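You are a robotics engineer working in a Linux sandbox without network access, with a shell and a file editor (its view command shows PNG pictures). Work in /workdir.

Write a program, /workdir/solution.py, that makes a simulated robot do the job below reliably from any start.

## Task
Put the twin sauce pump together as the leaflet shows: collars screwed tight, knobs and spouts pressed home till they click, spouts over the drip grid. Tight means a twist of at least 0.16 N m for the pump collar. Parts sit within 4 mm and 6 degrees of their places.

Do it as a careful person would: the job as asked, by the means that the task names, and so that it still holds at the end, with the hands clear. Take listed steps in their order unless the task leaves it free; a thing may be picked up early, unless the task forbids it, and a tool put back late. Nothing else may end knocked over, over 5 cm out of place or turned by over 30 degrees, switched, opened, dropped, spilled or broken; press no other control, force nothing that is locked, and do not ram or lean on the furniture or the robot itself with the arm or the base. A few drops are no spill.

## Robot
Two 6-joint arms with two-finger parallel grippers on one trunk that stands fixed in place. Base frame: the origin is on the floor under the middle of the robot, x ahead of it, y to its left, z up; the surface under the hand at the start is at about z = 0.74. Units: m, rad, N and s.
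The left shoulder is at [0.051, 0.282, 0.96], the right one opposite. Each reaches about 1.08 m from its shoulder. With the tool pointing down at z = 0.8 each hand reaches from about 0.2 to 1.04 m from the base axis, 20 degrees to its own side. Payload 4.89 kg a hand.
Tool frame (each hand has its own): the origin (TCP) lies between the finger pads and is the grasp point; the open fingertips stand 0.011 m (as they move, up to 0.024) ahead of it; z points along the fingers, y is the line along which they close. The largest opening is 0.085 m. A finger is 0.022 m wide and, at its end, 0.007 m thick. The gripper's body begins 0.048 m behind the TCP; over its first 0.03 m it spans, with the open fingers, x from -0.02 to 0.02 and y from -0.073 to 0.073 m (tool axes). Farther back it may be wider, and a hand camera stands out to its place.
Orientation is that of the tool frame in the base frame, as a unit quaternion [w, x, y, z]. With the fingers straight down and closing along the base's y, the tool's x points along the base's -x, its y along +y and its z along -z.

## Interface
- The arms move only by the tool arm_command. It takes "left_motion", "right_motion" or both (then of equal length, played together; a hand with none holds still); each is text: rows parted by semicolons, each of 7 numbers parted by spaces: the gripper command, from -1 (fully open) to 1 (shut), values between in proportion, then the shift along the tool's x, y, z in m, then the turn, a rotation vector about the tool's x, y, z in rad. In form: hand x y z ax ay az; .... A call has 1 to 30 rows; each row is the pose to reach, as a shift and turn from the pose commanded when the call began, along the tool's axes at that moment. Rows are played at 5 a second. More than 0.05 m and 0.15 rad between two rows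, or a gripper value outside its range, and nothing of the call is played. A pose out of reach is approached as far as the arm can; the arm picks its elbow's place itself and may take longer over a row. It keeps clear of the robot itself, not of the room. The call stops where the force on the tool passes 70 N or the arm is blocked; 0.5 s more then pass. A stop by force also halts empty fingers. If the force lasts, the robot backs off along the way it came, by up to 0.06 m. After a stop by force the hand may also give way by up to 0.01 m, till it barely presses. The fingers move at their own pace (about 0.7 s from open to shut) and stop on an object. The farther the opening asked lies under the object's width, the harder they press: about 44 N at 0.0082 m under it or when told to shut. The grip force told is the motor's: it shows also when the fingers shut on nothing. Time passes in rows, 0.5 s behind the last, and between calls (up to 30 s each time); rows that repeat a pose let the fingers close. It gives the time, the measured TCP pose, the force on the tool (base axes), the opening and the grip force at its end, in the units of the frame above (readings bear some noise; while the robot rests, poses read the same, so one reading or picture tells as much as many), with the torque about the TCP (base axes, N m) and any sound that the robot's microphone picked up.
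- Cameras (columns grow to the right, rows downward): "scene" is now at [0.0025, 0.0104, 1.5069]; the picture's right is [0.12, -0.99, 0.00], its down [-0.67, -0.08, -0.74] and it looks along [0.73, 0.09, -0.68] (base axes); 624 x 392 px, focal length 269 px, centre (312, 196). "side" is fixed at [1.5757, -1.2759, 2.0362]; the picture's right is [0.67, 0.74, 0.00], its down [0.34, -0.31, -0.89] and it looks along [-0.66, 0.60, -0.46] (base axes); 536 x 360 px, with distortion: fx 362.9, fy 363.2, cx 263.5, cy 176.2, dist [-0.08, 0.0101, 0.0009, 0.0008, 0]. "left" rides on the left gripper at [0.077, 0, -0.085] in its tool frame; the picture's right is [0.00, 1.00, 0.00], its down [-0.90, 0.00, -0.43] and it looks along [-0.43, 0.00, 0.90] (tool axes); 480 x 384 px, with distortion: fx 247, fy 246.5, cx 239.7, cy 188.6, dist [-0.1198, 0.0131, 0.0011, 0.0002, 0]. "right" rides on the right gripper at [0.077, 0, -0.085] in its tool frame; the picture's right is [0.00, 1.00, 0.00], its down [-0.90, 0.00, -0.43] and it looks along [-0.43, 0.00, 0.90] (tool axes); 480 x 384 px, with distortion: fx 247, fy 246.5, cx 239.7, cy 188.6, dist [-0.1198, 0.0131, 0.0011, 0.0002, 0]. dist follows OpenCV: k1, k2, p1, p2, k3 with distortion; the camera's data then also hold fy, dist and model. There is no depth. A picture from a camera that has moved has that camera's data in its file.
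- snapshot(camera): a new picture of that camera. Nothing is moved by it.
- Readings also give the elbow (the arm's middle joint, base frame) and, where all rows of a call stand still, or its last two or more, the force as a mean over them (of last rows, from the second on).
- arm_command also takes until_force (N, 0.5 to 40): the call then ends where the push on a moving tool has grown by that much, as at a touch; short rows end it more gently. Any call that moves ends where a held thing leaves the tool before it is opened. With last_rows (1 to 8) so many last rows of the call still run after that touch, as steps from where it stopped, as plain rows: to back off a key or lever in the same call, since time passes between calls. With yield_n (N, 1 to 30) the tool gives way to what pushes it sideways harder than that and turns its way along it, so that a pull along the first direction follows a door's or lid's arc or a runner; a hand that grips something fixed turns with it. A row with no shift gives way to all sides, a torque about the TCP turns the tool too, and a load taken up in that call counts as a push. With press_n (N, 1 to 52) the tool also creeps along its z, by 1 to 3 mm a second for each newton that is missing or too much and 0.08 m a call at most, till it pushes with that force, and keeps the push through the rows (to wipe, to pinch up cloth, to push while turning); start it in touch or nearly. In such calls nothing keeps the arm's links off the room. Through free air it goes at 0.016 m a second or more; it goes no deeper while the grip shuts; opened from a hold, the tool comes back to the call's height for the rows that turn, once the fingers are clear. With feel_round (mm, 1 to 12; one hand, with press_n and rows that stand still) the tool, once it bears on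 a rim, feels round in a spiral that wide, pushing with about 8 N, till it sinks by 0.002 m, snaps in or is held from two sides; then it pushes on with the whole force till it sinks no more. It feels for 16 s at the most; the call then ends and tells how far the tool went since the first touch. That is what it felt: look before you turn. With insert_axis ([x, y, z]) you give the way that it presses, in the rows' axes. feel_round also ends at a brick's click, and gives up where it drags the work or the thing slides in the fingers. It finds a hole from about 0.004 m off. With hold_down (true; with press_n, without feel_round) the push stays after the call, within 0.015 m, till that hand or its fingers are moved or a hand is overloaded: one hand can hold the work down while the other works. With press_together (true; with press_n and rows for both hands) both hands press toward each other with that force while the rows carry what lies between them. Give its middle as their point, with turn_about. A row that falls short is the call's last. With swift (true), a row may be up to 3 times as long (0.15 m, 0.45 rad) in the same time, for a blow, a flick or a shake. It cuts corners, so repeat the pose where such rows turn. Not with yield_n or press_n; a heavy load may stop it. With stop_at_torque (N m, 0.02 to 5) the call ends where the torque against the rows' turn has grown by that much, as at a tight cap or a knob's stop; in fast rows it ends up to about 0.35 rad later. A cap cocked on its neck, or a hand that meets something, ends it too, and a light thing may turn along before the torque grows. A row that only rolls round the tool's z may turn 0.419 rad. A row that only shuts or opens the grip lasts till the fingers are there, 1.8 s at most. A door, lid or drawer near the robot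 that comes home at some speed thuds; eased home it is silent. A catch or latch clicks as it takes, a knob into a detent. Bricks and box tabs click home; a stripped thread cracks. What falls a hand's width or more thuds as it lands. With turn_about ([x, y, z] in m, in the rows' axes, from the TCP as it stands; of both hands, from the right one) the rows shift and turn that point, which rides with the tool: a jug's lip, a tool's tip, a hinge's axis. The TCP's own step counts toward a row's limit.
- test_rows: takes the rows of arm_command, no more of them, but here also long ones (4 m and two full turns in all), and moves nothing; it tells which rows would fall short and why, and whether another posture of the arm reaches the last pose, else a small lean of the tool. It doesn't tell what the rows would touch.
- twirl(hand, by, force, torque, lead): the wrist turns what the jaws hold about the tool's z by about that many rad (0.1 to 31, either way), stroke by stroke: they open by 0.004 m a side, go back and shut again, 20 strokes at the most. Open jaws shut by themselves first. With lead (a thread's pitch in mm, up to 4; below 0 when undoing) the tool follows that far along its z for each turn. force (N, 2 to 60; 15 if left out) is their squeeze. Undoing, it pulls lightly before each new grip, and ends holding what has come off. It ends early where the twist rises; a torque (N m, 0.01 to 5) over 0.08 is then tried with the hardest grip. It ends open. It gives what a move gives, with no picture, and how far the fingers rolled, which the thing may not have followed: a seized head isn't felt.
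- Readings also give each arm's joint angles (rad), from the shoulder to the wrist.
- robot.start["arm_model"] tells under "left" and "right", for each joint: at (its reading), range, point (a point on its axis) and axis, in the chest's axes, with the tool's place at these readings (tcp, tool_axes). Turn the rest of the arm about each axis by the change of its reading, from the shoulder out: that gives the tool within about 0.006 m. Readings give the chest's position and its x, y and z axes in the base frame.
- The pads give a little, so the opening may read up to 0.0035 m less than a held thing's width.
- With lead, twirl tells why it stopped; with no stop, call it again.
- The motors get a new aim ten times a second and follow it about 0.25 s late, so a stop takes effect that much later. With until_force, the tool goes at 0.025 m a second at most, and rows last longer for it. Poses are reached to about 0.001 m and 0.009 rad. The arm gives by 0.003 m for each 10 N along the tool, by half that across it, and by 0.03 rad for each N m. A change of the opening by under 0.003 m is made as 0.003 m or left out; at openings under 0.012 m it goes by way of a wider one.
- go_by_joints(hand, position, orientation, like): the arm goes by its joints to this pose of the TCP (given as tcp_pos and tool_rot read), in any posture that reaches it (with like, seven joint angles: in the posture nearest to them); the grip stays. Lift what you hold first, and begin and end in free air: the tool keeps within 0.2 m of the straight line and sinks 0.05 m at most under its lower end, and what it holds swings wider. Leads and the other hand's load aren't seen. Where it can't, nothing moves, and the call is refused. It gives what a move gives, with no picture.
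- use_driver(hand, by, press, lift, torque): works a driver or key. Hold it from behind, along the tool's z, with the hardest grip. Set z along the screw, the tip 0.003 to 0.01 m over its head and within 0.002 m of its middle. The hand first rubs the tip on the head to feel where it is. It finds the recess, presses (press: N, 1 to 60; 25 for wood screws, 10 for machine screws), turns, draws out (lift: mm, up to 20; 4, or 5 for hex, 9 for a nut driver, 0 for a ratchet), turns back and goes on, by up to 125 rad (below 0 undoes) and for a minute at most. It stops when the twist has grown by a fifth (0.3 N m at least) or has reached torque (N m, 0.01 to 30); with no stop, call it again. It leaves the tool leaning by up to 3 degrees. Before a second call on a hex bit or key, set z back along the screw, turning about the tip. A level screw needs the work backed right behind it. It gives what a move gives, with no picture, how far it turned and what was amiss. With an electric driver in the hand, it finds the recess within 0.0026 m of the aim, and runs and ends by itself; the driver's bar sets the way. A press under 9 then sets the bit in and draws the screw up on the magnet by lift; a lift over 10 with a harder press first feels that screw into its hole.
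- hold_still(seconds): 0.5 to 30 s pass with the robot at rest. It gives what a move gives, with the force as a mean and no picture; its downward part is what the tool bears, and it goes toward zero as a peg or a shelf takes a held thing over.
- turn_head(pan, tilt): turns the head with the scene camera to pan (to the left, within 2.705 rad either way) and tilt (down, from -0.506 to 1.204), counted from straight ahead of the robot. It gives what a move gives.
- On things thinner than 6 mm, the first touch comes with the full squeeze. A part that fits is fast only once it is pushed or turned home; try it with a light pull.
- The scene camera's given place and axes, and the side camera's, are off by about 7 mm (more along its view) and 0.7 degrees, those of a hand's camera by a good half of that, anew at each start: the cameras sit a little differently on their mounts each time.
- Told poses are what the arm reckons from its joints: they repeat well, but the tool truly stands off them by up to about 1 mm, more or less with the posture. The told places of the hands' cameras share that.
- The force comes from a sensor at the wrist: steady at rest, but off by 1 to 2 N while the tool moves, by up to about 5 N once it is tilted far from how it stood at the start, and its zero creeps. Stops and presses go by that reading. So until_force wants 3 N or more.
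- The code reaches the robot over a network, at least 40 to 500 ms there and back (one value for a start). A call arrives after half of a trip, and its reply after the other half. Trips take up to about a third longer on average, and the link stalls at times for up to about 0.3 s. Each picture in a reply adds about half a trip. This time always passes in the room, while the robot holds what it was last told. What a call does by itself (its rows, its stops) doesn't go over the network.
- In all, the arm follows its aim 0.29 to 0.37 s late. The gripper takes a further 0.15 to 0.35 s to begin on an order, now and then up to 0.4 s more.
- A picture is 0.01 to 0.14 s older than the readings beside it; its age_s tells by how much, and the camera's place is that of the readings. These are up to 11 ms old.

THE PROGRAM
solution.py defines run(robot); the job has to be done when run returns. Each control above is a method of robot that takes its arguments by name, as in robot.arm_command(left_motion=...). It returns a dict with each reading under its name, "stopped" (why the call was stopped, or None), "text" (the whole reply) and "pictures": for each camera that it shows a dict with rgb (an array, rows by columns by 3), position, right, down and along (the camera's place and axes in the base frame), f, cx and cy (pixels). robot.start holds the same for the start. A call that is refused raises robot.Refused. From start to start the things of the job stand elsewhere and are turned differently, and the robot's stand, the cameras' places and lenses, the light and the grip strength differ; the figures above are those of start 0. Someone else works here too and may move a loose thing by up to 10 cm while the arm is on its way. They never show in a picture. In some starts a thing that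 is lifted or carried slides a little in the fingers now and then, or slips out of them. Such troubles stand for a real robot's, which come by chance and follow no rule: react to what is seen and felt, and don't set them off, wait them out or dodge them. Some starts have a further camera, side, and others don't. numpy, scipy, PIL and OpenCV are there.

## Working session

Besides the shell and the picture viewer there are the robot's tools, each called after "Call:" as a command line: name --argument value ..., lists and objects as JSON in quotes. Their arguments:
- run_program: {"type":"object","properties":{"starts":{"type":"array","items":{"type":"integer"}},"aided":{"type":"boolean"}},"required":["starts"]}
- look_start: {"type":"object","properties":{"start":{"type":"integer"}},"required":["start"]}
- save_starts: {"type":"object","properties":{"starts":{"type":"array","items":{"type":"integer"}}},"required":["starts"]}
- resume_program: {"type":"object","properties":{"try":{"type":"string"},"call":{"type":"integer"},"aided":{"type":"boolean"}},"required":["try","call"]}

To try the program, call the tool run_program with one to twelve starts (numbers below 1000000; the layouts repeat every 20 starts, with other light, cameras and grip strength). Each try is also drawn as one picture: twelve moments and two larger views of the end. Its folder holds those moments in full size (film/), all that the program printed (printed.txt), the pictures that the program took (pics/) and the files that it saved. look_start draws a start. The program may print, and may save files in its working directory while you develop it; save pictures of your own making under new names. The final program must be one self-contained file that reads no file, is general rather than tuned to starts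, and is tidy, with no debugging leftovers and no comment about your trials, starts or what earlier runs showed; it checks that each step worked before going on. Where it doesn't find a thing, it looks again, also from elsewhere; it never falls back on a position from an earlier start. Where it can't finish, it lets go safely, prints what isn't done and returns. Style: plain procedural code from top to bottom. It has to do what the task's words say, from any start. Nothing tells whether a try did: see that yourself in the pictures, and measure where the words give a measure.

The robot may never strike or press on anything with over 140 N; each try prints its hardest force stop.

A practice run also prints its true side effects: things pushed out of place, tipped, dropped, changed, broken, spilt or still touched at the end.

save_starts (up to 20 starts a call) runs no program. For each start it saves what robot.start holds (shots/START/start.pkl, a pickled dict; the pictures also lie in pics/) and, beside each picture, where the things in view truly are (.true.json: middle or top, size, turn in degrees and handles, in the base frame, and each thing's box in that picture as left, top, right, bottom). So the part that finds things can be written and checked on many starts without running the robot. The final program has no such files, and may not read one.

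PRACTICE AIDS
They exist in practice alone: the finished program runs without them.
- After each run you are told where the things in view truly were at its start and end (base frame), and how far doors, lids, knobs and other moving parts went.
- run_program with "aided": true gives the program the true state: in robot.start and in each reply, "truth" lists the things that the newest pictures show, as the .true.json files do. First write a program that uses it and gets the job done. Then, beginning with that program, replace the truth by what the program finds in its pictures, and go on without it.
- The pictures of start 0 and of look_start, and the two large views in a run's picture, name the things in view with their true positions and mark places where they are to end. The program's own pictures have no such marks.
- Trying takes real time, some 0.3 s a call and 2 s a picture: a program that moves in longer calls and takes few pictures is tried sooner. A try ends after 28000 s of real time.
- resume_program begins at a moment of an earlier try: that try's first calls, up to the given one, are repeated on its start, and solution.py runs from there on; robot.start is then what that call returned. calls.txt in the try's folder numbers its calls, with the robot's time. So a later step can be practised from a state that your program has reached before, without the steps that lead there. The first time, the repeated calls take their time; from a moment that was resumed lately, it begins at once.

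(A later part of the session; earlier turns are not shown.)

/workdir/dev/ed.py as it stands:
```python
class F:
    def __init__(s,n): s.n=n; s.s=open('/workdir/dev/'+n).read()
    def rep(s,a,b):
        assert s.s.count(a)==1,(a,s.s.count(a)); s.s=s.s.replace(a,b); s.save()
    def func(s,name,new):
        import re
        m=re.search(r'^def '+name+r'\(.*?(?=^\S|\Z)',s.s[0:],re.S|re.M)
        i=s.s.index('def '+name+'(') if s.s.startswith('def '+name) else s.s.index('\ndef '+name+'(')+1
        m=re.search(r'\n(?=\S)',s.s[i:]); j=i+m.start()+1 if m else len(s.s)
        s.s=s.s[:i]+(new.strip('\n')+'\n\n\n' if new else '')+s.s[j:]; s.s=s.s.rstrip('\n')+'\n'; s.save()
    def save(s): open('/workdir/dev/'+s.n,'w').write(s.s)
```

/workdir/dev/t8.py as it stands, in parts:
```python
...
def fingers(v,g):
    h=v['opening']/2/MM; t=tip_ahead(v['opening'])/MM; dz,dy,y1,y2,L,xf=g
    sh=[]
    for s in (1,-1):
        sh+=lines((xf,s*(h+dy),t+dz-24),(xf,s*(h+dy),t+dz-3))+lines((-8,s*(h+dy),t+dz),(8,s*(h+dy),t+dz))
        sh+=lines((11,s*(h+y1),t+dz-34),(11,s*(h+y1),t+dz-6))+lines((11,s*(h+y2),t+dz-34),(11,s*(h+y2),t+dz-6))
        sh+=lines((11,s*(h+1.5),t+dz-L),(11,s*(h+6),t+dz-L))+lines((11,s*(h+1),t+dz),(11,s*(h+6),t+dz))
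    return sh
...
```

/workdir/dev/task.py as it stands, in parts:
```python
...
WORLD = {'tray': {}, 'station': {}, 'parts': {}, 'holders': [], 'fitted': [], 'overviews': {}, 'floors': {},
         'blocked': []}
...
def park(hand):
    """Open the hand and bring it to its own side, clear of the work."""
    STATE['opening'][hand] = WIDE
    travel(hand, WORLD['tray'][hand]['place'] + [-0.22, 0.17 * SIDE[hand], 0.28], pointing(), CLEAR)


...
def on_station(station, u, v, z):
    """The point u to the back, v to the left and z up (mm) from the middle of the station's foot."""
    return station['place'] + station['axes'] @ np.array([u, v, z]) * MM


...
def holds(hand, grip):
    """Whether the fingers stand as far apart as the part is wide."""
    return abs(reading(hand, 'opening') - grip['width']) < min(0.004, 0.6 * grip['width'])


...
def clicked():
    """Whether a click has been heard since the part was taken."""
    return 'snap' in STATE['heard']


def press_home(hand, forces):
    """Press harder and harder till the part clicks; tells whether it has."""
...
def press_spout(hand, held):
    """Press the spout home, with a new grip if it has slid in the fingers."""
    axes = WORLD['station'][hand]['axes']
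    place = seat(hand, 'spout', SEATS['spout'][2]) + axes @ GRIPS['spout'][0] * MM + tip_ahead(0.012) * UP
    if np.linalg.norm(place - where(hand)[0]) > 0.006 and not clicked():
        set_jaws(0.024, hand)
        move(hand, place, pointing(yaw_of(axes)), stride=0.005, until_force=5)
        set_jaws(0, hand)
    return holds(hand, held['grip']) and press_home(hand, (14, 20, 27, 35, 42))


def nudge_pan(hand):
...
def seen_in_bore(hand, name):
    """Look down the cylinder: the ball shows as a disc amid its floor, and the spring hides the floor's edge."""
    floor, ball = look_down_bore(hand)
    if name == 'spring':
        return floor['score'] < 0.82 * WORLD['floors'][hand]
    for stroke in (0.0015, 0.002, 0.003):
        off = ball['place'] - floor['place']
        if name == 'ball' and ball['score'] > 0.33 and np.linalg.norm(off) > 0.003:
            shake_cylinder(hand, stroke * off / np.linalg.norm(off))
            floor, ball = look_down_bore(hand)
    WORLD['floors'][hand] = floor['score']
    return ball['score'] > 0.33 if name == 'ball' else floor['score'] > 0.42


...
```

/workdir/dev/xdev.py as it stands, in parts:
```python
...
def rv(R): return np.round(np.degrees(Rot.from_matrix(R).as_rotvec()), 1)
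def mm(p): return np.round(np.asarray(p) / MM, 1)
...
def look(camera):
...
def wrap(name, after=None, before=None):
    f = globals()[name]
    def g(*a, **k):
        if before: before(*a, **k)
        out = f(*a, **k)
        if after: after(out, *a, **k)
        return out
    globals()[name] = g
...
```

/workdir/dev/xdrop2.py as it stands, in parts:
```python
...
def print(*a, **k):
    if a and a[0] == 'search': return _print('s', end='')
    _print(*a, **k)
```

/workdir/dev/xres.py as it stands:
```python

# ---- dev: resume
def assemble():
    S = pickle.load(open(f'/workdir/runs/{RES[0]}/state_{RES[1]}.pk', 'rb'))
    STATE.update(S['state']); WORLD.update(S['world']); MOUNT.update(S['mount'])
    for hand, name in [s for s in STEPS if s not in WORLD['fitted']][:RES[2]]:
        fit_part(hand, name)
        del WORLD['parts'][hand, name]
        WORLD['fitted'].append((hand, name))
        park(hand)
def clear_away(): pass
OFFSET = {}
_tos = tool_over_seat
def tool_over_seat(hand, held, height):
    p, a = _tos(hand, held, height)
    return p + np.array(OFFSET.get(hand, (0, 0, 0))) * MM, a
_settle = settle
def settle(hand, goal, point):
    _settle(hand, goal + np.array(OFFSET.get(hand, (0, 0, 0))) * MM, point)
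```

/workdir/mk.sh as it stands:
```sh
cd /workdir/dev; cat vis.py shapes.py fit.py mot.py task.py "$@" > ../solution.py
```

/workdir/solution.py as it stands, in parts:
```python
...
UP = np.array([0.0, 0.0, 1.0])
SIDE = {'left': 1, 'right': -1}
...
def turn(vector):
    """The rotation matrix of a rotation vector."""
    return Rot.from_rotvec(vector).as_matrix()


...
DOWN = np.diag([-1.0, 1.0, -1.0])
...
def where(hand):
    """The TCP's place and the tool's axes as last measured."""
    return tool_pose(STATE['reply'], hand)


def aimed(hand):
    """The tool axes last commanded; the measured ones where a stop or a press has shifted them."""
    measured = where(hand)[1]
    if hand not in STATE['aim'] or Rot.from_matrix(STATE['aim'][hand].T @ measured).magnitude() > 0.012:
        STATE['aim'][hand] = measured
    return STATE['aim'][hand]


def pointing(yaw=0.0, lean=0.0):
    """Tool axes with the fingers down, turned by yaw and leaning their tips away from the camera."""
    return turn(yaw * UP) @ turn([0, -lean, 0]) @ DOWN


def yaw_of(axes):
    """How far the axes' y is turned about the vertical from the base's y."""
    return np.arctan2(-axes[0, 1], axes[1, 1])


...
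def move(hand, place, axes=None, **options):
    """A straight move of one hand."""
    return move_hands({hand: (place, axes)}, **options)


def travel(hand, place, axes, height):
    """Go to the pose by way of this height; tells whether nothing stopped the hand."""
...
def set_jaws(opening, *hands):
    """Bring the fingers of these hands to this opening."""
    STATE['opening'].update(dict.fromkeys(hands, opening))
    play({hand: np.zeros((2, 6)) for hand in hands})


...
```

```bash
cd /workdir/dev; cat > e1.py <<'EOF'
from ed import F
t = F('task.py')
t.rep('''    """Press the spout home, with a new grip if it has slid in the fingers."""
''', '''    """Turn the spout square to the station and press it home, with a new grip if it has slid in the fingers."""
''')
t.rep('''        set_jaws(0, hand)
    return holds(hand, held['grip']) and press_home(hand, (14, 20, 27, 35, 42))
''', '''        set_jaws(0, hand)
    move(hand, where(hand)[0], turn((yaw_of(axes) - yaw_of(aimed(hand))) * UP) @ aimed(hand))
    return holds(hand, held['grip']) and press_home(hand, (14, 20, 27, 35, 42))
''')
EOF
python3 e1.py
cat > xcfg.py <<'EOF'
RES = ('040_start136', 'left_spout', 2)
OFFSET.update(left=(2.5, 2, 0), right=(-2, -2.5, 0))
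wrap('press_spout', lambda ok, hand, held: print(hand, 'after', ok, rv(where(hand)[1] @ DOWN), 'station', rv(WORLD['station'][hand]['axes'])), lambda hand, held: print(hand, 'before', rv(where(hand)[1] @ DOWN), clicked()))
def clear_away():
    for hand in SIDE:
        st = WORLD['station'][hand]
        travel(hand, on_station(st, -90, 0, 260), pointing(yaw_of(st['axes'])), 1.02)
        v = look(hand); park(hand)
EOF
cd ..; sh mk.sh xdev.py xres.py xcfg.py; python3 -m py_compile solution.py
```

```text
(no output)
```

Call:
resume_program --try "040_start136" --call 607

```text
start 136: the program ran to its end; ended at 1355 s after 74 calls; force stops 0; side effects: none; picture: runs/042_start136/film.png
truly, at the start (base frame, m): sauce pump station middle [0.948, 0.046, 0.815], turned -90.0 degrees; pump cylinder middle [0.907, 0.442, 0.788], turned -89.0 degrees; valve ball middle [0.748, 0.355, 0.753], turned -89.0 degrees; pump spring middle [0.827, 0.441, 0.766], turned -89.0 degrees; pump plunger middle [0.908, 0.357, 0.791], turned -89.0 degrees; portion ring middle [0.747, 0.44, 0.751], turned -89.0 degrees; ketchup sign middle [0.75, 0.27, 0.765], turned -89.0 degrees; pump cylinder middle [0.91, -0.17, 0.788], turned -90.0 degrees; valve ball middle [0.75, -0.255, 0.753], turned -90.0 degrees; pump spring middle [0.83, -0.17, 0.766], turned -90.0 degrees; pump plunger middle [0.91, -0.255, 0.791], turned -90.0 degrees; portion ring middle [0.75, -0.17, 0.751], turned -90.0 degrees; mustard sign middle [0.75, -0.34, 0.765], turned -90.0 degrees; drip pan middle [0.683, 0.354, 0.754], turned -89.0 degrees; drip grid middle [0.685, -0.255, 0.76], turned -90.0 degrees; pump collar middle [0.828, 0.356, 0.752], turned -89.0 degrees
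truly, at the end (base frame, m): sauce pump station middle [0.739, 0.051, 0.815], turned -88.0 degrees; pump cylinder middle [0.787, 0.117, 0.848], turned -87.0 degrees; pump plunger middle [0.788, 0.117, 0.9], turned -88.0 degrees; portion ring middle [0.787, 0.117, 0.903], turned -88.0 degrees; ketchup sign middle [0.834, 0.118, 0.896], turned -88.0 degrees; pump cylinder middle [0.79, -0.013, 0.848], turned -90.0 degrees; pump spring middle [0.79, -0.013, 0.83], turned -88.0 degrees; pump plunger middle [0.791, -0.012, 0.9], turned -89.0 degrees; portion ring middle [0.792, -0.013, 0.903], turned -89.0 degrees; mustard sign middle [0.838, -0.011, 0.896], turned -88.0 degrees; drip pan middle [0.672, 0.048, 0.764], turned -88.0 degrees; drip grid middle [0.672, 0.049, 0.774], turned -89.0 degrees; pump collar middle [0.787, 0.118, 0.888], turned 108.0 degrees; red pump knob middle [0.788, 0.117, 0.95], turned -88.0 degrees; pump spout middle [0.699, 0.115, 0.916], turned -88.0 degrees; pump collar middle [0.791, -0.012, 0.888], turned -82.0 degrees
left before [1.1 2.1 1.3] False
left after True [0.8 1.7 1.8] station [0.  0.  1.6]
right before [-0.7  1.8  0.9] False
right after True [-0.5  1.6  2.1] station [0.  0.  1.8]
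All parts are fitted.
```

```bash
cd /workdir/dev; grep -h "STEP left ball" ../runs/040_start139/log.txt ../runs/040_start133/log.txt; cat > xcfg.py <<'EOF'
RES = ('040_start139', 'left_ball', 4)
def _fp(hand, name):
    OFFSET.clear()
    if name == 'ball': OFFSET.update(left=(2, -4.5, 0), right=(-4, -3, 0))
wrap('fit_part', None, _fp)
wrap('look_down_bore', lambda r, hand: print(hand, mm(r[1]['place'] - r[0]['place'])[:2], 'floor', round(r[0]['score'], 2), 'ball', round(r[1]['score'], 2)))
EOF
cd ..; sh mk.sh xdev.py xres.py xcfg.py; python3 -m py_compile solution.py
```

```text
STEP left ball call 206 t 430.8
STEP left ball call 197 t 418.0
```

Call:
resume_program --try "040_start139" --call 206

```text
start 139: the program ran to its end; ended at 670 s after 131 calls; force stops 0; side effects: none; picture: runs/043_start139/film.png
truly, at the start (base frame, m): sauce pump station middle [0.974, 0.064, 0.815], turned -93.0 degrees; pump cylinder middle [0.91, 0.44, 0.788], turned -90.0 degrees; valve ball middle [0.75, 0.355, 0.753], turned -90.0 degrees; pump spring middle [0.83, 0.44, 0.766], turned -90.0 degrees; pump plunger middle [0.91, 0.355, 0.791], turned -90.0 degrees; portion ring middle [0.75, 0.44, 0.751], turned -90.0 degrees; ketchup sign middle [0.75, 0.27, 0.765], turned -90.0 degrees; pump cylinder middle [0.91, -0.17, 0.788], turned -90.0 degrees; valve ball middle [0.75, -0.255, 0.753], turned -90.0 degrees; pump spring middle [0.83, -0.17, 0.766], turned -90.0 degrees; pump plunger middle [0.91, -0.255, 0.791], turned -90.0 degrees; portion ring middle [0.75, -0.17, 0.751], turned -90.0 degrees; mustard sign middle [0.75, -0.34, 0.765], turned -90.0 degrees; drip pan middle [0.685, 0.355, 0.754], turned -90.0 degrees; drip grid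 middle [0.685, -0.255, 0.76], turned -90.0 degrees; pump collar middle [0.83, 0.355, 0.752], turned -90.0 degrees
truly, at the end (base frame, m): sauce pump station middle [0.734, 0.05, 0.815], turned -92.0 degrees; pump cylinder middle [0.787, 0.113, 0.848], turned -93.0 degrees; valve ball middle [0.787, 0.113, 0.816], turned -96.0 degrees; pump spring middle [0.787, 0.113, 0.83], turned -92.0 degrees; pump plunger middle [0.91, 0.355, 0.791], turned -90.0 degrees; portion ring middle [0.75, 0.44, 0.751], turned -90.0 degrees; ketchup sign middle [0.75, 0.27, 0.765], turned -90.0 degrees; pump cylinder middle [0.781, -0.016, 0.848], turned -92.0 degrees; pump spring middle [0.782, -0.016, 0.83], turned -92.0 degrees; pump plunger middle [0.91, -0.255, 0.791], turned -90.0 degrees; portion ring middle [0.75, -0.17, 0.751], turned -90.0 degrees; mustard sign middle [0.75, -0.34, 0.765], turned -90.0 degrees; drip pan middle [0.667, 0.051, 0.764], turned -92.0 degrees; drip grid middle [0.667, 0.052, 0.774], turned -92.0 degrees; pump collar middle [0.83, 0.355, 0.752], turned -90.0 degrees; red pump knob middle [0.807, 0.27, 0.756], turned -90.0 degrees
left [ 0.  -0.1] floor 0.73 ball 0.69
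right [ 3.9 -4.1] floor 0.55 ball 0.55
right [ 4.  -4.1] floor 0.57 ball 0.58
right [ 0.1 -0. ] floor 0.69 ball 0.66
left [-2.3 -5.5] floor 0.34 ball 0.62
right [0.2 1.2] floor 0.34 ball 0.56
Not fitted: left plunger, right plunger, left collar, right collar, left ring, right ring, left knob, right knob, left sign, right sign, left spout, right spout
```

```bash
cd /workdir; grep -E "STEP|locate station 0.004" runs/043_start139/log.txt | grep -E "STEP|n [0-9]{3}" | cut -c1-110; sed -i 's/for stroke in (0.0015, 0.002, 0.003):/for stroke in (0.002, 0.0025, 0.003):/' dev/task.py; cat dev/vis.py
```

```text
STEP left ball call 0 t 430.8
    locate station 0.004 [733.7  50.  740.2] [ 0.   0.  -2.1] s 0.55 m 0.55 n 217 
STEP right ball call 27 t 480.4
    locate station 0.004 [734.4  49.  740.1] [ 0.  0. -2.] s 0.50 m 0.50 n 382 
STEP left spring call 73 t 566.9
    locate station 0.004 [734.9  50.  740.3] [ 0.   0.  -2.1] s 0.54 m 0.54 n 430 
STEP right spring call 103 t 620.1
    locate station 0.004 [735.6  49.  740.1] [ 0.   0.  -1.9] s 0.50 m 0.50 n 450 
"""Puts the twin sauce pump together in the leaflet's order.

Each hand surveys its tray and finds the parts by fitting their outlines to its camera's pictures. Both hands draw
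the station into reach, each part is set in under a force guard and checked, and the station is pushed back.

A "thing" is a dict: its shape (edges in mm), its paint (colours and where they show), its place (m) and axes in the
base frame, and the ways in which a fit is free to move it. A "view" is a picture with its camera's data.
"""
import cv2
import numpy as np
from scipy.optimize import least_squares
from scipy.spatial.transform import Rotation as Rot

MM = 0.001
UP = np.array([0.0, 0.0, 1.0])
SIDE = {'left': 1, 'right': -1}
OTHER = {'left': 'right', 'right': 'left'}


# ---------------------------------------------------------------- Cameras and outlines

# How far each camera is shifted and turned from its told pose.
MOUNT = {'left': np.zeros(6), 'right': np.zeros(6), 'scene': np.zeros(6)}


def turn(vector):
    """The rotation matrix of a rotation vector."""
    return Rot.from_rotvec(vector).as_matrix()


def tip_ahead(opening):
    """How far the fingertips stand ahead of the TCP at this opening."""
    return np.sqrt(0.0575 ** 2 - (opening / 2 - 0.0055) ** 2) - 0.033


def tool_pose(reply, hand):
    """The TCP's place and the tool's axes in a reply."""
    w, x, y, z = reply[hand + '_tool_rot']
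    return np.array(reply[hand + '_tcp_pos']), Rot.from_quat([x, y, z, w]).as_matrix()


def make_view(pic, camera, reply):
    """A view from a picture; that of a hand's camera also notes how the gripper stood."""
    view = dict(camera=camera, rgb=pic['rgb'], image=cv2.GaussianBlur(pic['rgb'].astype(np.float32), (0, 0), 0.7),
                place=np.array(pic['position'], float), axes=np.array([pic['right'], pic['down'], pic['along']], float),
                focal=np.array([pic['f'], pic.get('fy', pic['f'])]), centre=np.array([pic['cx'], pic['cy']]) - 0.5,
                dist=np.array(pic.get('dist', np.zeros(5)), float), open=np.ones(pic['rgb'].shape[:2], np.float32),
                maps={})
    if camera != 'scene':
        view['tool'], view['opening'] = tool_pose(reply, camera), reply[camera + '_opening']
    return view


def camera_pose(view, mount=None):
    """The camera's place and axes, corrected for how it sits on its mount."""
    mount = MOUNT[view['camera']] if mount is None else mount
    return view['place'] + mount[:3] @ view['axes'], turn(-mount[3:]) @ view['axes']


def project(view, points, mount=None):
    """The pixels at which points of the base frame show."""
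    place, axes = camera_pose(view, mount)
    q = (points - place) @ axes.T
    depth = np.maximum(q[..., 2], 0.01)
    x, y = np.clip(q[..., 0] / depth, -3, 3), np.clip(q[..., 1] / depth, -3, 3)
    k1, k2, p1, p2, _ = view['dist']
    r2 = x * x + y * y
    gain = 1 + k1 * r2 + k2 * r2 * r2
    bent = np.stack([x * gain + 2 * p1 * x * y + p2 * (r2 + 2 * x * x),
                     y * gain + p1 * (r2 + 2 * y * y) + 2 * p2 * x * y], -1)
    return bent * view['focal'] + view['centre']


def sample(image, pixels):
    """The image's values at these pixels."""
    flat = pixels.reshape(-1, pixels.shape[-2], 2).astype(np.float32)
    values = cv2.remap(image, flat, None, cv2.INTER_LINEAR, borderMode=cv2.BORDER_REPLICATE)
    return values.reshape(pixels.shape[:-1] + image.shape[2:])


def in_sight(view, points):
    """Which points lie in the picture and are not behind the camera's own gripper or a thing marked by hide."""
    pixels = project(view, points)
    rows, columns = view['image'].shape[:2]
    seen = (pixels > 3).all(-1) & (pixels < [columns - 4, rows - 4]).all(-1) & (sample(view['open'], pixels) > 0.5)
    if 'tool' in view:
        tcp, axes = view['tool']
        eye, local = (camera_pose(view)[0] - tcp) @ axes, (points - tcp) @ axes
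        half, tip = view['opening'] / 2, tip_ahead(view['opening'])
        for x in (-0.012, -0.004, 0.004, 0.0125, 0.02):
            share = (eye[0] - x) / np.maximum(eye[0] - local[..., 0], 1e-6)
            y, z = (eye[k] + share * (local[..., k] - eye[k]) for k in (1, 2))
            back = tip + 0.0015 - z
            finger = (x < 0.015) & (back > 0) & (abs(y) > half - 0.0015) & (abs(y) < half + 0.010 + 0.35 * back)
            gap = half - 0.0015 - 0.85 * (back - 0.036)
            links = (back > 0.036) & (abs(y) < 0.08) & ((abs(y) > gap) | (z < -0.045))
            seen &= ~((share < 1) & (finger | links))
    return seen


def circle_outline(eye, centre, radius, part):
    """Points and tangents of the part of a level circle that shows from the eye."""
    angle = np.linspace(0, 2 * np.pi, int(np.clip(radius * 3, 24, 56)), endpoint=False)
    out = np.c_[np.cos(angle), np.sin(angle), 0 * angle]
    points = centre + radius * out
    facing = ((eye - points) * out).sum(1) / np.linalg.norm(eye - points, axis=1)
    near, above = facing > 0.03, np.full(len(points), eye[2] > centre[2])
    keep = {'top': near | above, 'foot': near | ~above, 'far': facing < -0.03, 'upper': above, 'under': ~above}[part]
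    return points[keep], np.cross(UP, out)[keep]


def ball_outline(eye, centre, radius):
    """Points and tangents of a ball's rim as it shows from the eye."""
    distance = np.linalg.norm(eye - centre)
    sight = (eye - centre) / distance
    across = np.cross(sight, [0.36, 0.93, 0])
    across /= np.linalg.norm(across)
    angle = np.linspace(0, 2 * np.pi, 40, endpoint=False)[:, None]
    out = np.cos(angle) * across + np.sin(angle) * np.cross(sight, across)
    points = centre + radius * (out * np.sqrt(1 - (radius / distance) ** 2) + sight * radius / distance)
    return points, np.cross(sight, out)


def line_outline(eye, start, end, facing=None):
    """Points and tangents of a straight edge; none if it faces away from the eye."""
    way = np.subtract(end, start)
    length = np.linalg.norm(way)
    count = 0 if facing and (eye - start) @ facing <= 0 else int(np.clip(length / 2.5, 3, 30))
    return start + (np.arange(count)[:, None] + 0.5) / max(count, 1) * way, np.tile(way / length, (count, 1))


def tube_outline(eye, start, end, radius):
    """Points and tangents of the two flanks of a straight tube as they show from the eye."""
    points, tangents = line_outline(eye, start, end)
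    way = tangents[0]
    sight = eye - start - ((eye - start) @ way) * way
    distance = max(np.linalg.norm(sight), 1.01 * radius)
    lean = radius / distance
    side = radius * np.sqrt(1 - lean ** 2) * np.cross(way, sight / distance)
    return np.r_[points + side, points - side] + sight * lean ** 2, np.r_[tangents, tangents]


OUTLINES = {'circle': circle_outline, 'ball': ball_outline, 'line': line_outline, 'tube': tube_outline}


def outline(shape, eye):
    """Points and tangents (the thing's frame) of the shape's edges as they show from the eye."""
    points, tangents = zip(*[OUTLINES[kind](eye / MM, *size) for kind, *size in shape])
    return np.concatenate(points) * MM, np.concatenate(tangents)


def hull_points(thing):
    """Points that span the thing, in the base frame."""
    points = [outline(thing['shape'], eye)[0] for eye in np.array([[1, 0, 1], [-1, 0, 1], [0, 1, 1], [0, -1, 1]])]
    return thing['place'] + np.concatenate(points) @ thing['axes'].T


def bounds(thing):
    """The middle and the size of the thing's box, in its own frame."""
    points = (hull_points(thing) - thing['place']) @ thing['axes']
    return (points.min(0) + points.max(0)) / 2, np.ptp(points, axis=0)


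def middle_of(thing):
    """The middle of the thing's box, in the base frame."""
    points = hull_points(thing)
    return (points.min(0) + points.max(0)) / 2


def hide(view, things):
    """The same view with these things blanked out."""
    blank = np.zeros(view['open'].shape, np.uint8)
    for thing in things:
        cv2.fillConvexPoly(blank, cv2.convexHull(np.round(project(view, hull_points(thing))).astype(np.int32)), 1)
    return dict(view, open=view['open'] * (cv2.dilate(blank, np.ones((5, 5))) == 0))


def edge_samples(view, shape, place, axes):
    """The shape's visible edge points (the thing's frame), their pixels and their normals in the picture."""
    points, tangents = outline(shape, (camera_pose(view)[0] - place) @ axes)
    if len(points) == 0:
        return points, np.zeros((0, 2)), np.zeros((0, 2))
    world = place + points @ axes.T
    pixels = project(view, world)
    along = project(view, world + MM * tangents @ axes.T) - pixels
    along /= np.linalg.norm(along, axis=1, keepdims=True) + 1e-9
    seen = in_sight(view, world)
    return points[seen], pixels[seen], np.c_[along[:, 1], -along[:, 0]][seen]


def find_edges(view, pixels, normals, reach):
    """Offset (pixels) and weight of the nearest clear edge along each normal."""
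    steps = np.arange(-reach - 1, reach + 1.01, 0.5)
    line = pixels[:, None] + steps[None, :, None] * normals[:, None]
    aside = np.c_[-normals[:, 1], normals[:, 0]][:, None]
    colours = sum(sample(view['image'], line + k * aside) for k in (-1, 0, 1)) / 3
    slope = np.linalg.norm(colours[:, 2:] - colours[:, :-2], axis=2)
    steps = steps[1:-1]
    strength = slope / (slope + 14)
    peak = (slope[:, 1:-1] >= slope[:, :-2]) & (slope[:, 1:-1] > slope[:, 2:])
    merit = peak * strength[:, 1:-1] * np.exp(-0.5 * (steps[1:-1] / reach) ** 2)
    row, best = np.arange(len(pixels)), merit.argmax(1) + 1
    a, b, c = slope[row, best - 1], slope[row, best], slope[row, best + 1]
    offset = steps[best] + 0.25 * np.clip((a - c) / np.minimum(a - 2 * b + c, -1e-6), -1, 1)
    return offset, strength[row, best] * (merit.max(1) > 0) * (b > 3)
```

```bash
cd /workdir; cat dev/shapes.py dev/fit.py
```

```text
# ---------------------------------------------------------------- The shapes of the things, in mm

def circle(z, radius, part='top', at=(0, 0)):
    """A level circle: the top or foot of a wall, its far half, or a hole in an upper or under side."""
    return [('circle', (*at, z), radius, part)]


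def pipe(radius, *corners):
    """A tube that runs from corner to corner."""
    return [('tube', a, b, radius) for a, b in zip(corners, corners[1:])]


def wall(low, high, radius, at=(0, 0)):
    """An upright round wall."""
    return pipe(radius, (*at, low), (*at, high))


def lines(*corners, facing=None):
    """Straight edges; with facing, they show only from that side."""
    return [('line', a, b, facing) for a, b in zip(corners, corners[1:])]


def rectangle(x0, x1, y0, y1, z):
    """The four edges of a level rectangle."""
    return lines((x0, y0, z), (x1, y0, z), (x1, y1, z), (x0, y1, z), (x0, y0, z))


def sides(x, y, z, way=0):
    """The sides of a level rectangle with round corners: all, those that face the eye (way 1) or the others (-1)."""
    edges = []
    for sign in (1, -1):
        edges += lines((sign * x, 5 - y, z), (sign * x, y - 5, z), facing=way and (way * sign, 0, 0))
        edges += lines((5 - x, sign * y, z), (x - 5, sign * y, z), facing=way and (0, way * sign, 0))
    return edges


def sauce_edges(y):
    """The station's edges for the sauce on one side: its label, its spout socket and its sign slot."""
    label = [(-25.4, y + v, z) for v, z in ((-37.7, 88.4), (37.7, 88.4), (37.7, 111.1), (-37.7, 111.1), (-37.7, 88.4))]
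    socket = socket_edges((SOCKET, y))
    return lines(*label, facing=(-1, 0, 0)) + socket + rectangle(SLOT - 2.3, SLOT + 2.3, y - 25.8, y + 25.8, 146)


def socket_edges(at=(0, 0)):
    """The edges of a spout's socket."""
    return wall(137, 148, 10.3, at) + circle(134.5, 10.3, 'foot', at) + circle(150.3, 10.3, 'top', at)


def finger_edges(side):
    """The edges of an open finger that show in the hand's own camera, in the tool's frame."""
    pad, inner, outer = 42.6 * side, 44 * side, 49.2 * side
    return (lines((-10.8, pad, -13.5), (-10.8, pad, 7.5)) + lines((-8, pad, 10.5), (8, pad, 10.5))
            + lines((11, inner, -23), (11, inner, 4.5)) + lines((11, outer, -23), (11, outer, 0))
            + lines((11, inner, -26.7), (11, 48.6 * side, -26.7)))


# The parts, from the middle of the foot; x points away from the station's front.
SPOUT_BEND = (-49, 0, 76), (-56, 0, 72.5), (-60, 0, 65), (-60, 0, 55)
SPOUT_MOUTH = circle(55, 5.7, 'foot', (-60, 0))
SHAPES = {
    'pan': sides(27, 98.9, 19) + sides(25.7, 96.7, 4.8, -1) + sides(26.6, 98.6, 1.5, 1),
    'grid': rectangle(-23.5, 23.5, -95, 95, 12) + rectangle(-11, 11, -5.8, 5.8, 32),
    'cylinder': circle(88, 22.2) + circle(88, 17, 'upper') + circle(0, 18.5, 'foot') + wall(0, 50, 18.5),
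    'ball': [('ball', (0, 0, 12), 7.3)],
    'spring': circle(43, 13.2, 'far') + circle(1, 13.2, 'foot') + wall(2, 42, 13.2),
    'plunger': (circle(16, 14.7, 'far') + circle(0, 14.7, 'foot') + wall(0, 16, 14.7)
                + wall(28, 93, 5.9) + circle(95, 4.9)),
    'collar': circle(16, 27.9) + circle(0, 27.9, 'foot') + wall(0, 16, 27.9),
    'ring': circle(14, 11.8) + circle(0, 11.8, 'foot') + wall(0, 14, 11.8),
    'knob': circle(24, 15.1, 'upper') + circle(19.4, 18.9) + circle(11.4, 18.9, 'foot') + wall(11.4, 19.4, 18.9),
    'sign': (lines((-2, 24.7, 12), (-2, 24.7, 42), (-2, -24.7, 42), (-2, -24.7, 12))
             + lines((2, 24.7, 42), (2, -24.7, 42))),
    'spout': pipe(5.7, (0, 0, 38), (0, 0, 65), (-4, 0, 72.5), (-11, 0, 76), *SPOUT_BEND) + SPOUT_MOUTH,
}
# The colour of each part and where on it that colour shows.
SAUCE = {'left': 'red', 'right': 'yellow'}
PAINTS = {
    'pan': ('black', rectangle(-18, 18, -88, 88, 18)),
    'grid': ('metal', rectangle(-22, 22, -92, 92, 12)),
    'cylinder': ('white', circle(88, 19.8) + circle(12, 17, 'foot') + circle(45, 17, 'foot')),
    'ball': ('metal', [('ball', (0, 0, 12), 4.5)]),
    'spring': ('metal', circle(43, 12.3) + circle(2, 12.3, 'foot')),
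    'plunger': ('white', circle(16, 11.5, 'foot')),
    'collar': ('black', circle(16, 13) + circle(16, 24)),
    'ring': ('green', circle(14, 9.5)),
    'knob': ('sauce', circle(24, 6) + circle(20, 16)),
    'sign': ('sauce', lines((0, -22, 40), (0, 22, 40)) + lines((0, -22, 34), (0, 22, 34))),
    'spout': ('metal', lines((-10, 0, 77), (-52, 0, 77))),
}
# Further edges and colours that show on a part which has fallen. An edge that is given several times counts more.
FALLEN_EDGES = {
    'cylinder': wall(50, 82, 18.5),
    'grid': rectangle(-11, 11, -5.8, 5.8, 32) * 3,
    'spring': circle(43, 13.2, 'upper'),
    'collar': circle(16, 7, 'upper') + circle(0, 21, 'under') + circle(14, 7, 'under'),
    'ring': circle(14, 6.3, 'upper') + circle(0, 6.3, 'under'),
    'knob': circle(0, 12.3, 'foot') + circle(0, 6.3, 'under') + wall(0, 8, 12.3),
    'sign': lines((-2, 24.7, 12), (-2, 24.7, 0), (-2, -24.7, 0), (-2, -24.7, 12)),
    'spout': wall(3, 38, 5.8) + circle(0, 5.6, 'foot'),
}
LETTERING = lines((-2, -16, 28), (-2, 16, 28), facing=(-1, 0, 0)) + lines((2, -16, 28), (2, 16, 28), facing=(1, 0, 0))
FALLEN_PAINTS = {
    'spring': [('busy', circle(12, 8) + circle(22, 8) + circle(32, 8))],
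    'plunger': [('metal', lines((0, 0, 25), (0, 0, 90)))],
    'sign': [('busy', LETTERING * 2)],
    'spout': [('metal', lines((0, 0, 5), (0, 0, 60)))],
}
# A held spout as seen from the side; its two ends count most, as they tell how high it hangs.
SPOUT_RISER = wall(1, 45, 5.8) + circle(0, 5.6, 'foot') * 3
SPOUT_ARCH = pipe(5.7, (-16, 0, 76), *SPOUT_BEND) + SPOUT_MOUTH * 3

# The station, from the middle of its foot: how far back its seats lie, its edges and its labels.
NECK, SOCKET, SLOT, LEDGE = 50, -8, 96, -68
BODY = (lines((105, 130, 134.5), (-25, 130, 134.5), (-25, -130, 134.5), (105, -130, 134.5))
        + lines((-30, 129.5, 13), (-105, 129.5, 13), (-105, -129.5, 13), (-30, -129.5, 13))
        + sauce_edges(65) + sauce_edges(-65))
FRAME = lines((-97, 101.6, 19.5), (-39, 101.6, 19.5), (-39, -101.6, 19.5), (-97, -101.6, 19.5))
BORES = {hand: circle(147, 19.2, 'top', (NECK, 65 * side)) for hand, side in SIDE.items()}
LABELS = [(SAUCE[hand], lines((-25.4, 65 * side - 33, z), (-25.4, 65 * side + 33, z)))
          for hand, side in SIDE.items() for z in (91, 108.5)]

# A tray, the holders on it, and the heights (m) of the table and of the tray's floor.
TRAY = rectangle(-160, 160, -135, 135, 4)
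HOLDERS = {'ball': circle(5, 10), 'sign': rectangle(-6, 6, -29, 29, 10), 'spout': circle(33, 10)}
TABLE, TRAY_FLOOR = 0.740, 0.744


# ---------------------------------------------------------------- Fitting shapes to pictures

def freedom(shifts=(0, 0, 0), twists=(0, 0, 0), lever=(0, 0, 0)):
    """The ways a thing may move in a fit, each scaled by its expected size; turns are about a point 'lever' off it."""
    ways = [np.r_[size * axis, 0, 0, 0] for size, axis in zip(shifts, np.eye(3)) if size]
    ways += [size * np.r_[np.cross(lever, axis), axis] for size, axis in zip(twists, np.eye(3)) if size]
    return np.array(ways).reshape(-1, 6)


def edge_slopes(view, thing, points, pixels, normals, with_mount):
    """How the edge points move along their normals with each freedom of the thing, and of the camera's mount."""
    arm = points @ thing['axes'].T
    world, mount, tiny = thing['place'] + arm, MOUNT[view['camera']], 1e-5
    moved = [project(view, world + tiny * way) for way in np.eye(3)]
    if with_mount:
        moved += [project(view, world, mount + tiny * way) for way in np.eye(6)]
    slopes = ((np.array(moved) - pixels) * normals).sum(2).T / tiny
    return np.c_[slopes[:, :3], np.cross(arm, slopes[:, :3])] @ thing['free'].T, slopes[:, 3:]


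def robust_step(slope, miss, weight, reach, state):
    """The change of the state that takes out the misses best, trusting large ones less and less."""
    step = np.zeros(len(state))
    for width in (1.0, 0.6, 0.4, 0.25, 0.25, 0.25):
        trust = (weight / 0.6) ** 2 / (1 + ((miss - slope @ step) / (width * reach)) ** 2) ** 2
        stiffness = slope.T @ (slope * trust[:, None]) + np.eye(len(state))
        step = np.linalg.solve(stiffness, slope.T @ (miss * trust) - state)
    return step


def refine(views, things, with_mount=False):
    """Move the things (and the camera's mount) until their outlines lie on the pictures' edges."""
    camera = views[0]['camera']
    spread = np.array([0.004] * 3 + [0.008] * 3)
    first = np.cumsum([0] + [len(thing['free']) for thing in things])
    state = np.r_[np.zeros(first[-1]), MOUNT[camera] / spread if with_mount else []]
    for reach in (3, 2, 1.5, 1.5):
        slopes, misses, weights = [np.zeros((0, len(state)))], [np.zeros(0)], [np.zeros(0)]
        for k, thing in enumerate(things):
            hits = [np.zeros(0)]
            for view in thing.get('views', views):
                points, pixels, normals = edge_samples(view, thing['shape'], thing['place'], thing['axes'])
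                if len(points) < 4:
                    continue
                offset, weight = find_edges(view, pixels, normals, reach)
                by_thing, by_mount = edge_slopes(view, thing, points, pixels, normals, with_mount)
                slope = np.zeros((len(points), len(state)))
                slope[:, first[k]:first[k + 1]] = by_thing
                if with_mount:
                    slope[:, -6:] = by_mount * spread
                slopes.append(slope)
                misses.append(offset)
                weights.append(weight)
                hits.append(weight * np.exp(-0.5 * (offset / 0.7) ** 2))
            hits = np.concatenate(hits)
            thing['count'], thing['match'] = len(hits), hits.sum() / max(len(hits), 12)
        step = robust_step(np.concatenate(slopes), np.concatenate(misses), np.concatenate(weights), reach, state)
        state += step
        for k, thing in enumerate(things):
            change = step[first[k]:first[k + 1]] @ thing['free']
            thing['place'], thing['axes'] = thing['place'] + change[:3], turn(change[3:]) @ thing['axes']
        if with_mount:
            MOUNT[camera] = state[-6:] * spread


def edge_field(view, blur):
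    """Products of the colour gradients, scaled so that faint and strong edges count much alike."""
    if blur not in view['maps']:
        image = cv2.GaussianBlur(view['rgb'].astype(np.float32), (0, 0), blur)
        gx, gy = (cv2.Sobel(image, -1, *order, scale=(0.5 + blur / 2) / 8) for order in ((1, 0), (0, 1)))
        xx, xy, yy = (gx * gx).sum(2), (gx * gy).sum(2), (gy * gy).sum(2)
        size = np.sqrt(xx + yy) + 1e-3
        view['maps'][blur] = np.dstack([xx - yy, 2 * xy]) / (size * (size + 12))[..., None]
    return view['maps'][blur]


def ramp(value, low, high):
    """Goes from 0 to 1 as the value goes from low to high."""
    return np.clip((value - low) / (high - low), 0, 1).astype(np.float32)


def colour_map(view, colour):
    """How surely each pixel has this colour, once the picture's colour cast is taken out; 'busy' is fine detail."""
    if colour not in view['maps']:
        logs = np.log(view['image'] + 8)
        tint, bright = logs[..., ::2] - logs[..., 1:2], view['image'].mean(2)
        for width in (0.3, 0.15, 0.1):
            some = tint[::4, ::4]
            tint = tint - np.median(some[np.linalg.norm(some, axis=2) < width], axis=0)
        red, blue = tint[..., 0], tint[..., 1]
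        grey = ramp(np.hypot(red, blue), 0.35, 0.15)
        relief = abs(logs - cv2.GaussianBlur(logs, (0, 0), 1.5)).mean(2)
        view['maps'].update(
            red=ramp(red, 0.25, 0.55),
            yellow=ramp(-blue, 0.2, 0.4) * ramp(red, -0.15, 0),
            green=ramp(-red, 0.15, 0.3) * ramp(-blue, 0.05, 0.2),
            blue=ramp(blue - red, 0.3, 0.5) * ramp(blue, 0.05, 0.15),
            black=grey * ramp(bright, 100, 65),
            white=grey * ramp(bright, 70, 115),
            metal=grey * ramp(bright, 35, 70),
            busy=ramp(cv2.GaussianBlur(relief, (0, 0), 2), 0.012, 0.04))
    return view['maps'][colour]


def rate(views, thing, changes, step):
    """Edge and colour agreement of the thing after each of the changes (rows of shift and turn), 'step' apart."""
    sums, counts = np.zeros((2, len(changes))), np.zeros(2)
    turns = turn(changes[:, 3:]).transpose(0, 2, 1)
    for view in views:
        pitch = step * view['focal'][0] / np.linalg.norm(thing['place'] - view['place'])
        for colour, shape in [(None, thing['shape'])] + thing['paint']:
            points, _, normals = edge_samples(view, shape, thing['place'], thing['axes'])
            if len(points) == 0:
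                continue
            every = len(points) // (30 if colour else 90) + 1
            pixels = project(view, thing['place'] + changes[:, None, :3] + points[::every] @ thing['axes'].T @ turns)
            if colour:
                values = sample(colour_map(view, colour), pixels)
            else:
                nx, ny = normals[::every].T
                field = edge_field(view, np.clip(round(pitch * 1.2) / 2, 1, 3))
                values = (sample(field, pixels) * np.c_[nx * nx - ny * ny, 2 * nx * ny]).sum(2)
            sums[int(bool(colour))] += (values * sample(view['open'], pixels)).mean(1) * len(points)
            counts[int(bool(colour))] += len(points)
    return sums / np.maximum(counts, [25, 8])[:, None]


def paint_agreement(views, thing):
    """How well the pictures show the thing's colours where it stands."""
    return rate(views, thing, np.zeros((1, 6)), 0)[1, 0] if thing['paint'] else 1


def spots(views, thing, ways, most):
    """The best few poses on a grid about the thing's pose; each way is a step (shift and turn) and a count."""
    steps = np.array([step for step, _ in ways])
    ranges = [np.arange(-count, count + 1) for _, count in ways]
    grid = np.stack(np.meshgrid(*ranges, indexing='ij'), -1).reshape(-1, len(ways))
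    edges, paint = rate(views, thing, grid @ steps, np.linalg.norm(steps[0, :3]))
    scores, found = (edges + 0.1) * (paint + 0.1), []
    while len(found) < most and scores.max() > -1:
        best = scores.argmax()
        change = grid[best] @ steps
        place, axes = thing['place'] + change[:3], turn(change[3:]) @ thing['axes']
        found.append(dict(thing, place=place, axes=axes, score=scores[best]))
        scores[abs(grid - grid[best]).max(1) <= 1] = -2
    return found


def best_fit(views, guesses, enough=1):
    """Refine each guess and return the one that agrees best with the pictures, in 'enough' edge points at least."""
    for guess in guesses:
        refine(views, [guess])
        guess['score'] = guess['match'] * paint_agreement(views, guess) * min(guess['count'] / enough, 1)
    return max(guesses, key=lambda guess: guess['score'])


def level_grid(span, step, swing=0.0, swing_step=0.04):
    """The ways of a search on one level: up to 'span' along x and y, and up to 'swing' about z."""
    count, turns = int(np.ceil(span / step)), int(np.ceil(swing / swing_step))
    return list(zip(freedom((step, step, 0), (0, 0, swing_step)), (count, count, turns)))


def locate(views, thing, span, swing=0.0):
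    """Search for the thing on its level, up to 'span' from its pose and turned by up to 'swing'."""
    if span <= 0.02:
        return best_fit(views, spots(views, thing, level_grid(span, max(span / 8, 0.001), swing, 0.02), 3))
    count = np.ceil(span / 0.044 - 0.5)
    offsets = 0.044 * np.arange(-count, count + 1)
    tiles = [dict(thing, place=thing['place'] + [x, y, 0]) for x in offsets for y in offsets]
    guesses = [spots(views, tile, level_grid(0.02, 0.004, swing, 0.06), 1)[0] for tile in tiles]
    guesses.sort(key=lambda guess: -guess['score'])
    fine = level_grid(0.006, 0.0015, min(swing, 0.04), 0.02)
    return best_fit(views, [spots(views, guess, fine, 1)[0] for guess in guesses[:6]])


def locate_freely(views, thing, ways_to_lie, spot):
    """Search for a thing that lies about the spot in one of these ways, on that level or a little above it."""
    corners, (middle, size) = (hull_points(thing) - thing['place']) @ thing['axes'], bounds(thing)
    coarse, guesses = list(zip(freedom((0.004, 0.004, 0.007)), (6, 6, 1))), []
    for axes in ways_to_lie:
        place = spot - axes @ middle * [1, 1, 0] + (0.007 - (corners @ axes[2]).min()) * UP
        guesses += spots(views, dict(thing, place=place, axes=axes), coarse, 1)
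    guesses.sort(key=lambda guess: -guess['score'])
    finer = []
    for k, guess in enumerate(guesses):
        if len(finer) == 24 or sum(np.allclose(guess['axes'][2], other['axes'][2]) for other in guesses[:k]) >= 5:
            continue
        lever = -guess['axes'] @ middle
        fine = list(zip(freedom([0.002] * 3, [min(0.006 / size.max(), 0.1)] * 3, lever), (1, 1, 1, 2, 2, 2)))
        guess['free'] = freedom([0.003] * 3, [0.1] * 3, lever)
        for _ in range(2):
            guess = spots(views, guess, fine, 1)[0]
        finer.append(guess)
    return best_fit(views, finer, 90)
```

```bash
cd /workdir; sh mk.sh; python3 -m py_compile solution.py; python3 dev/chk.py solution.py; awk 'length>120' solution.py; wc solution.py; grep -n -i -E "start [0-9]|trial|debug|pickle|open\(|truth" solution.py; cp solution.py bak/sol_w10_a.py
```

```text
unused top: ['run']
dups: ['WAISTS']
no doc: []
 1650 10444 79674 solution.py
```

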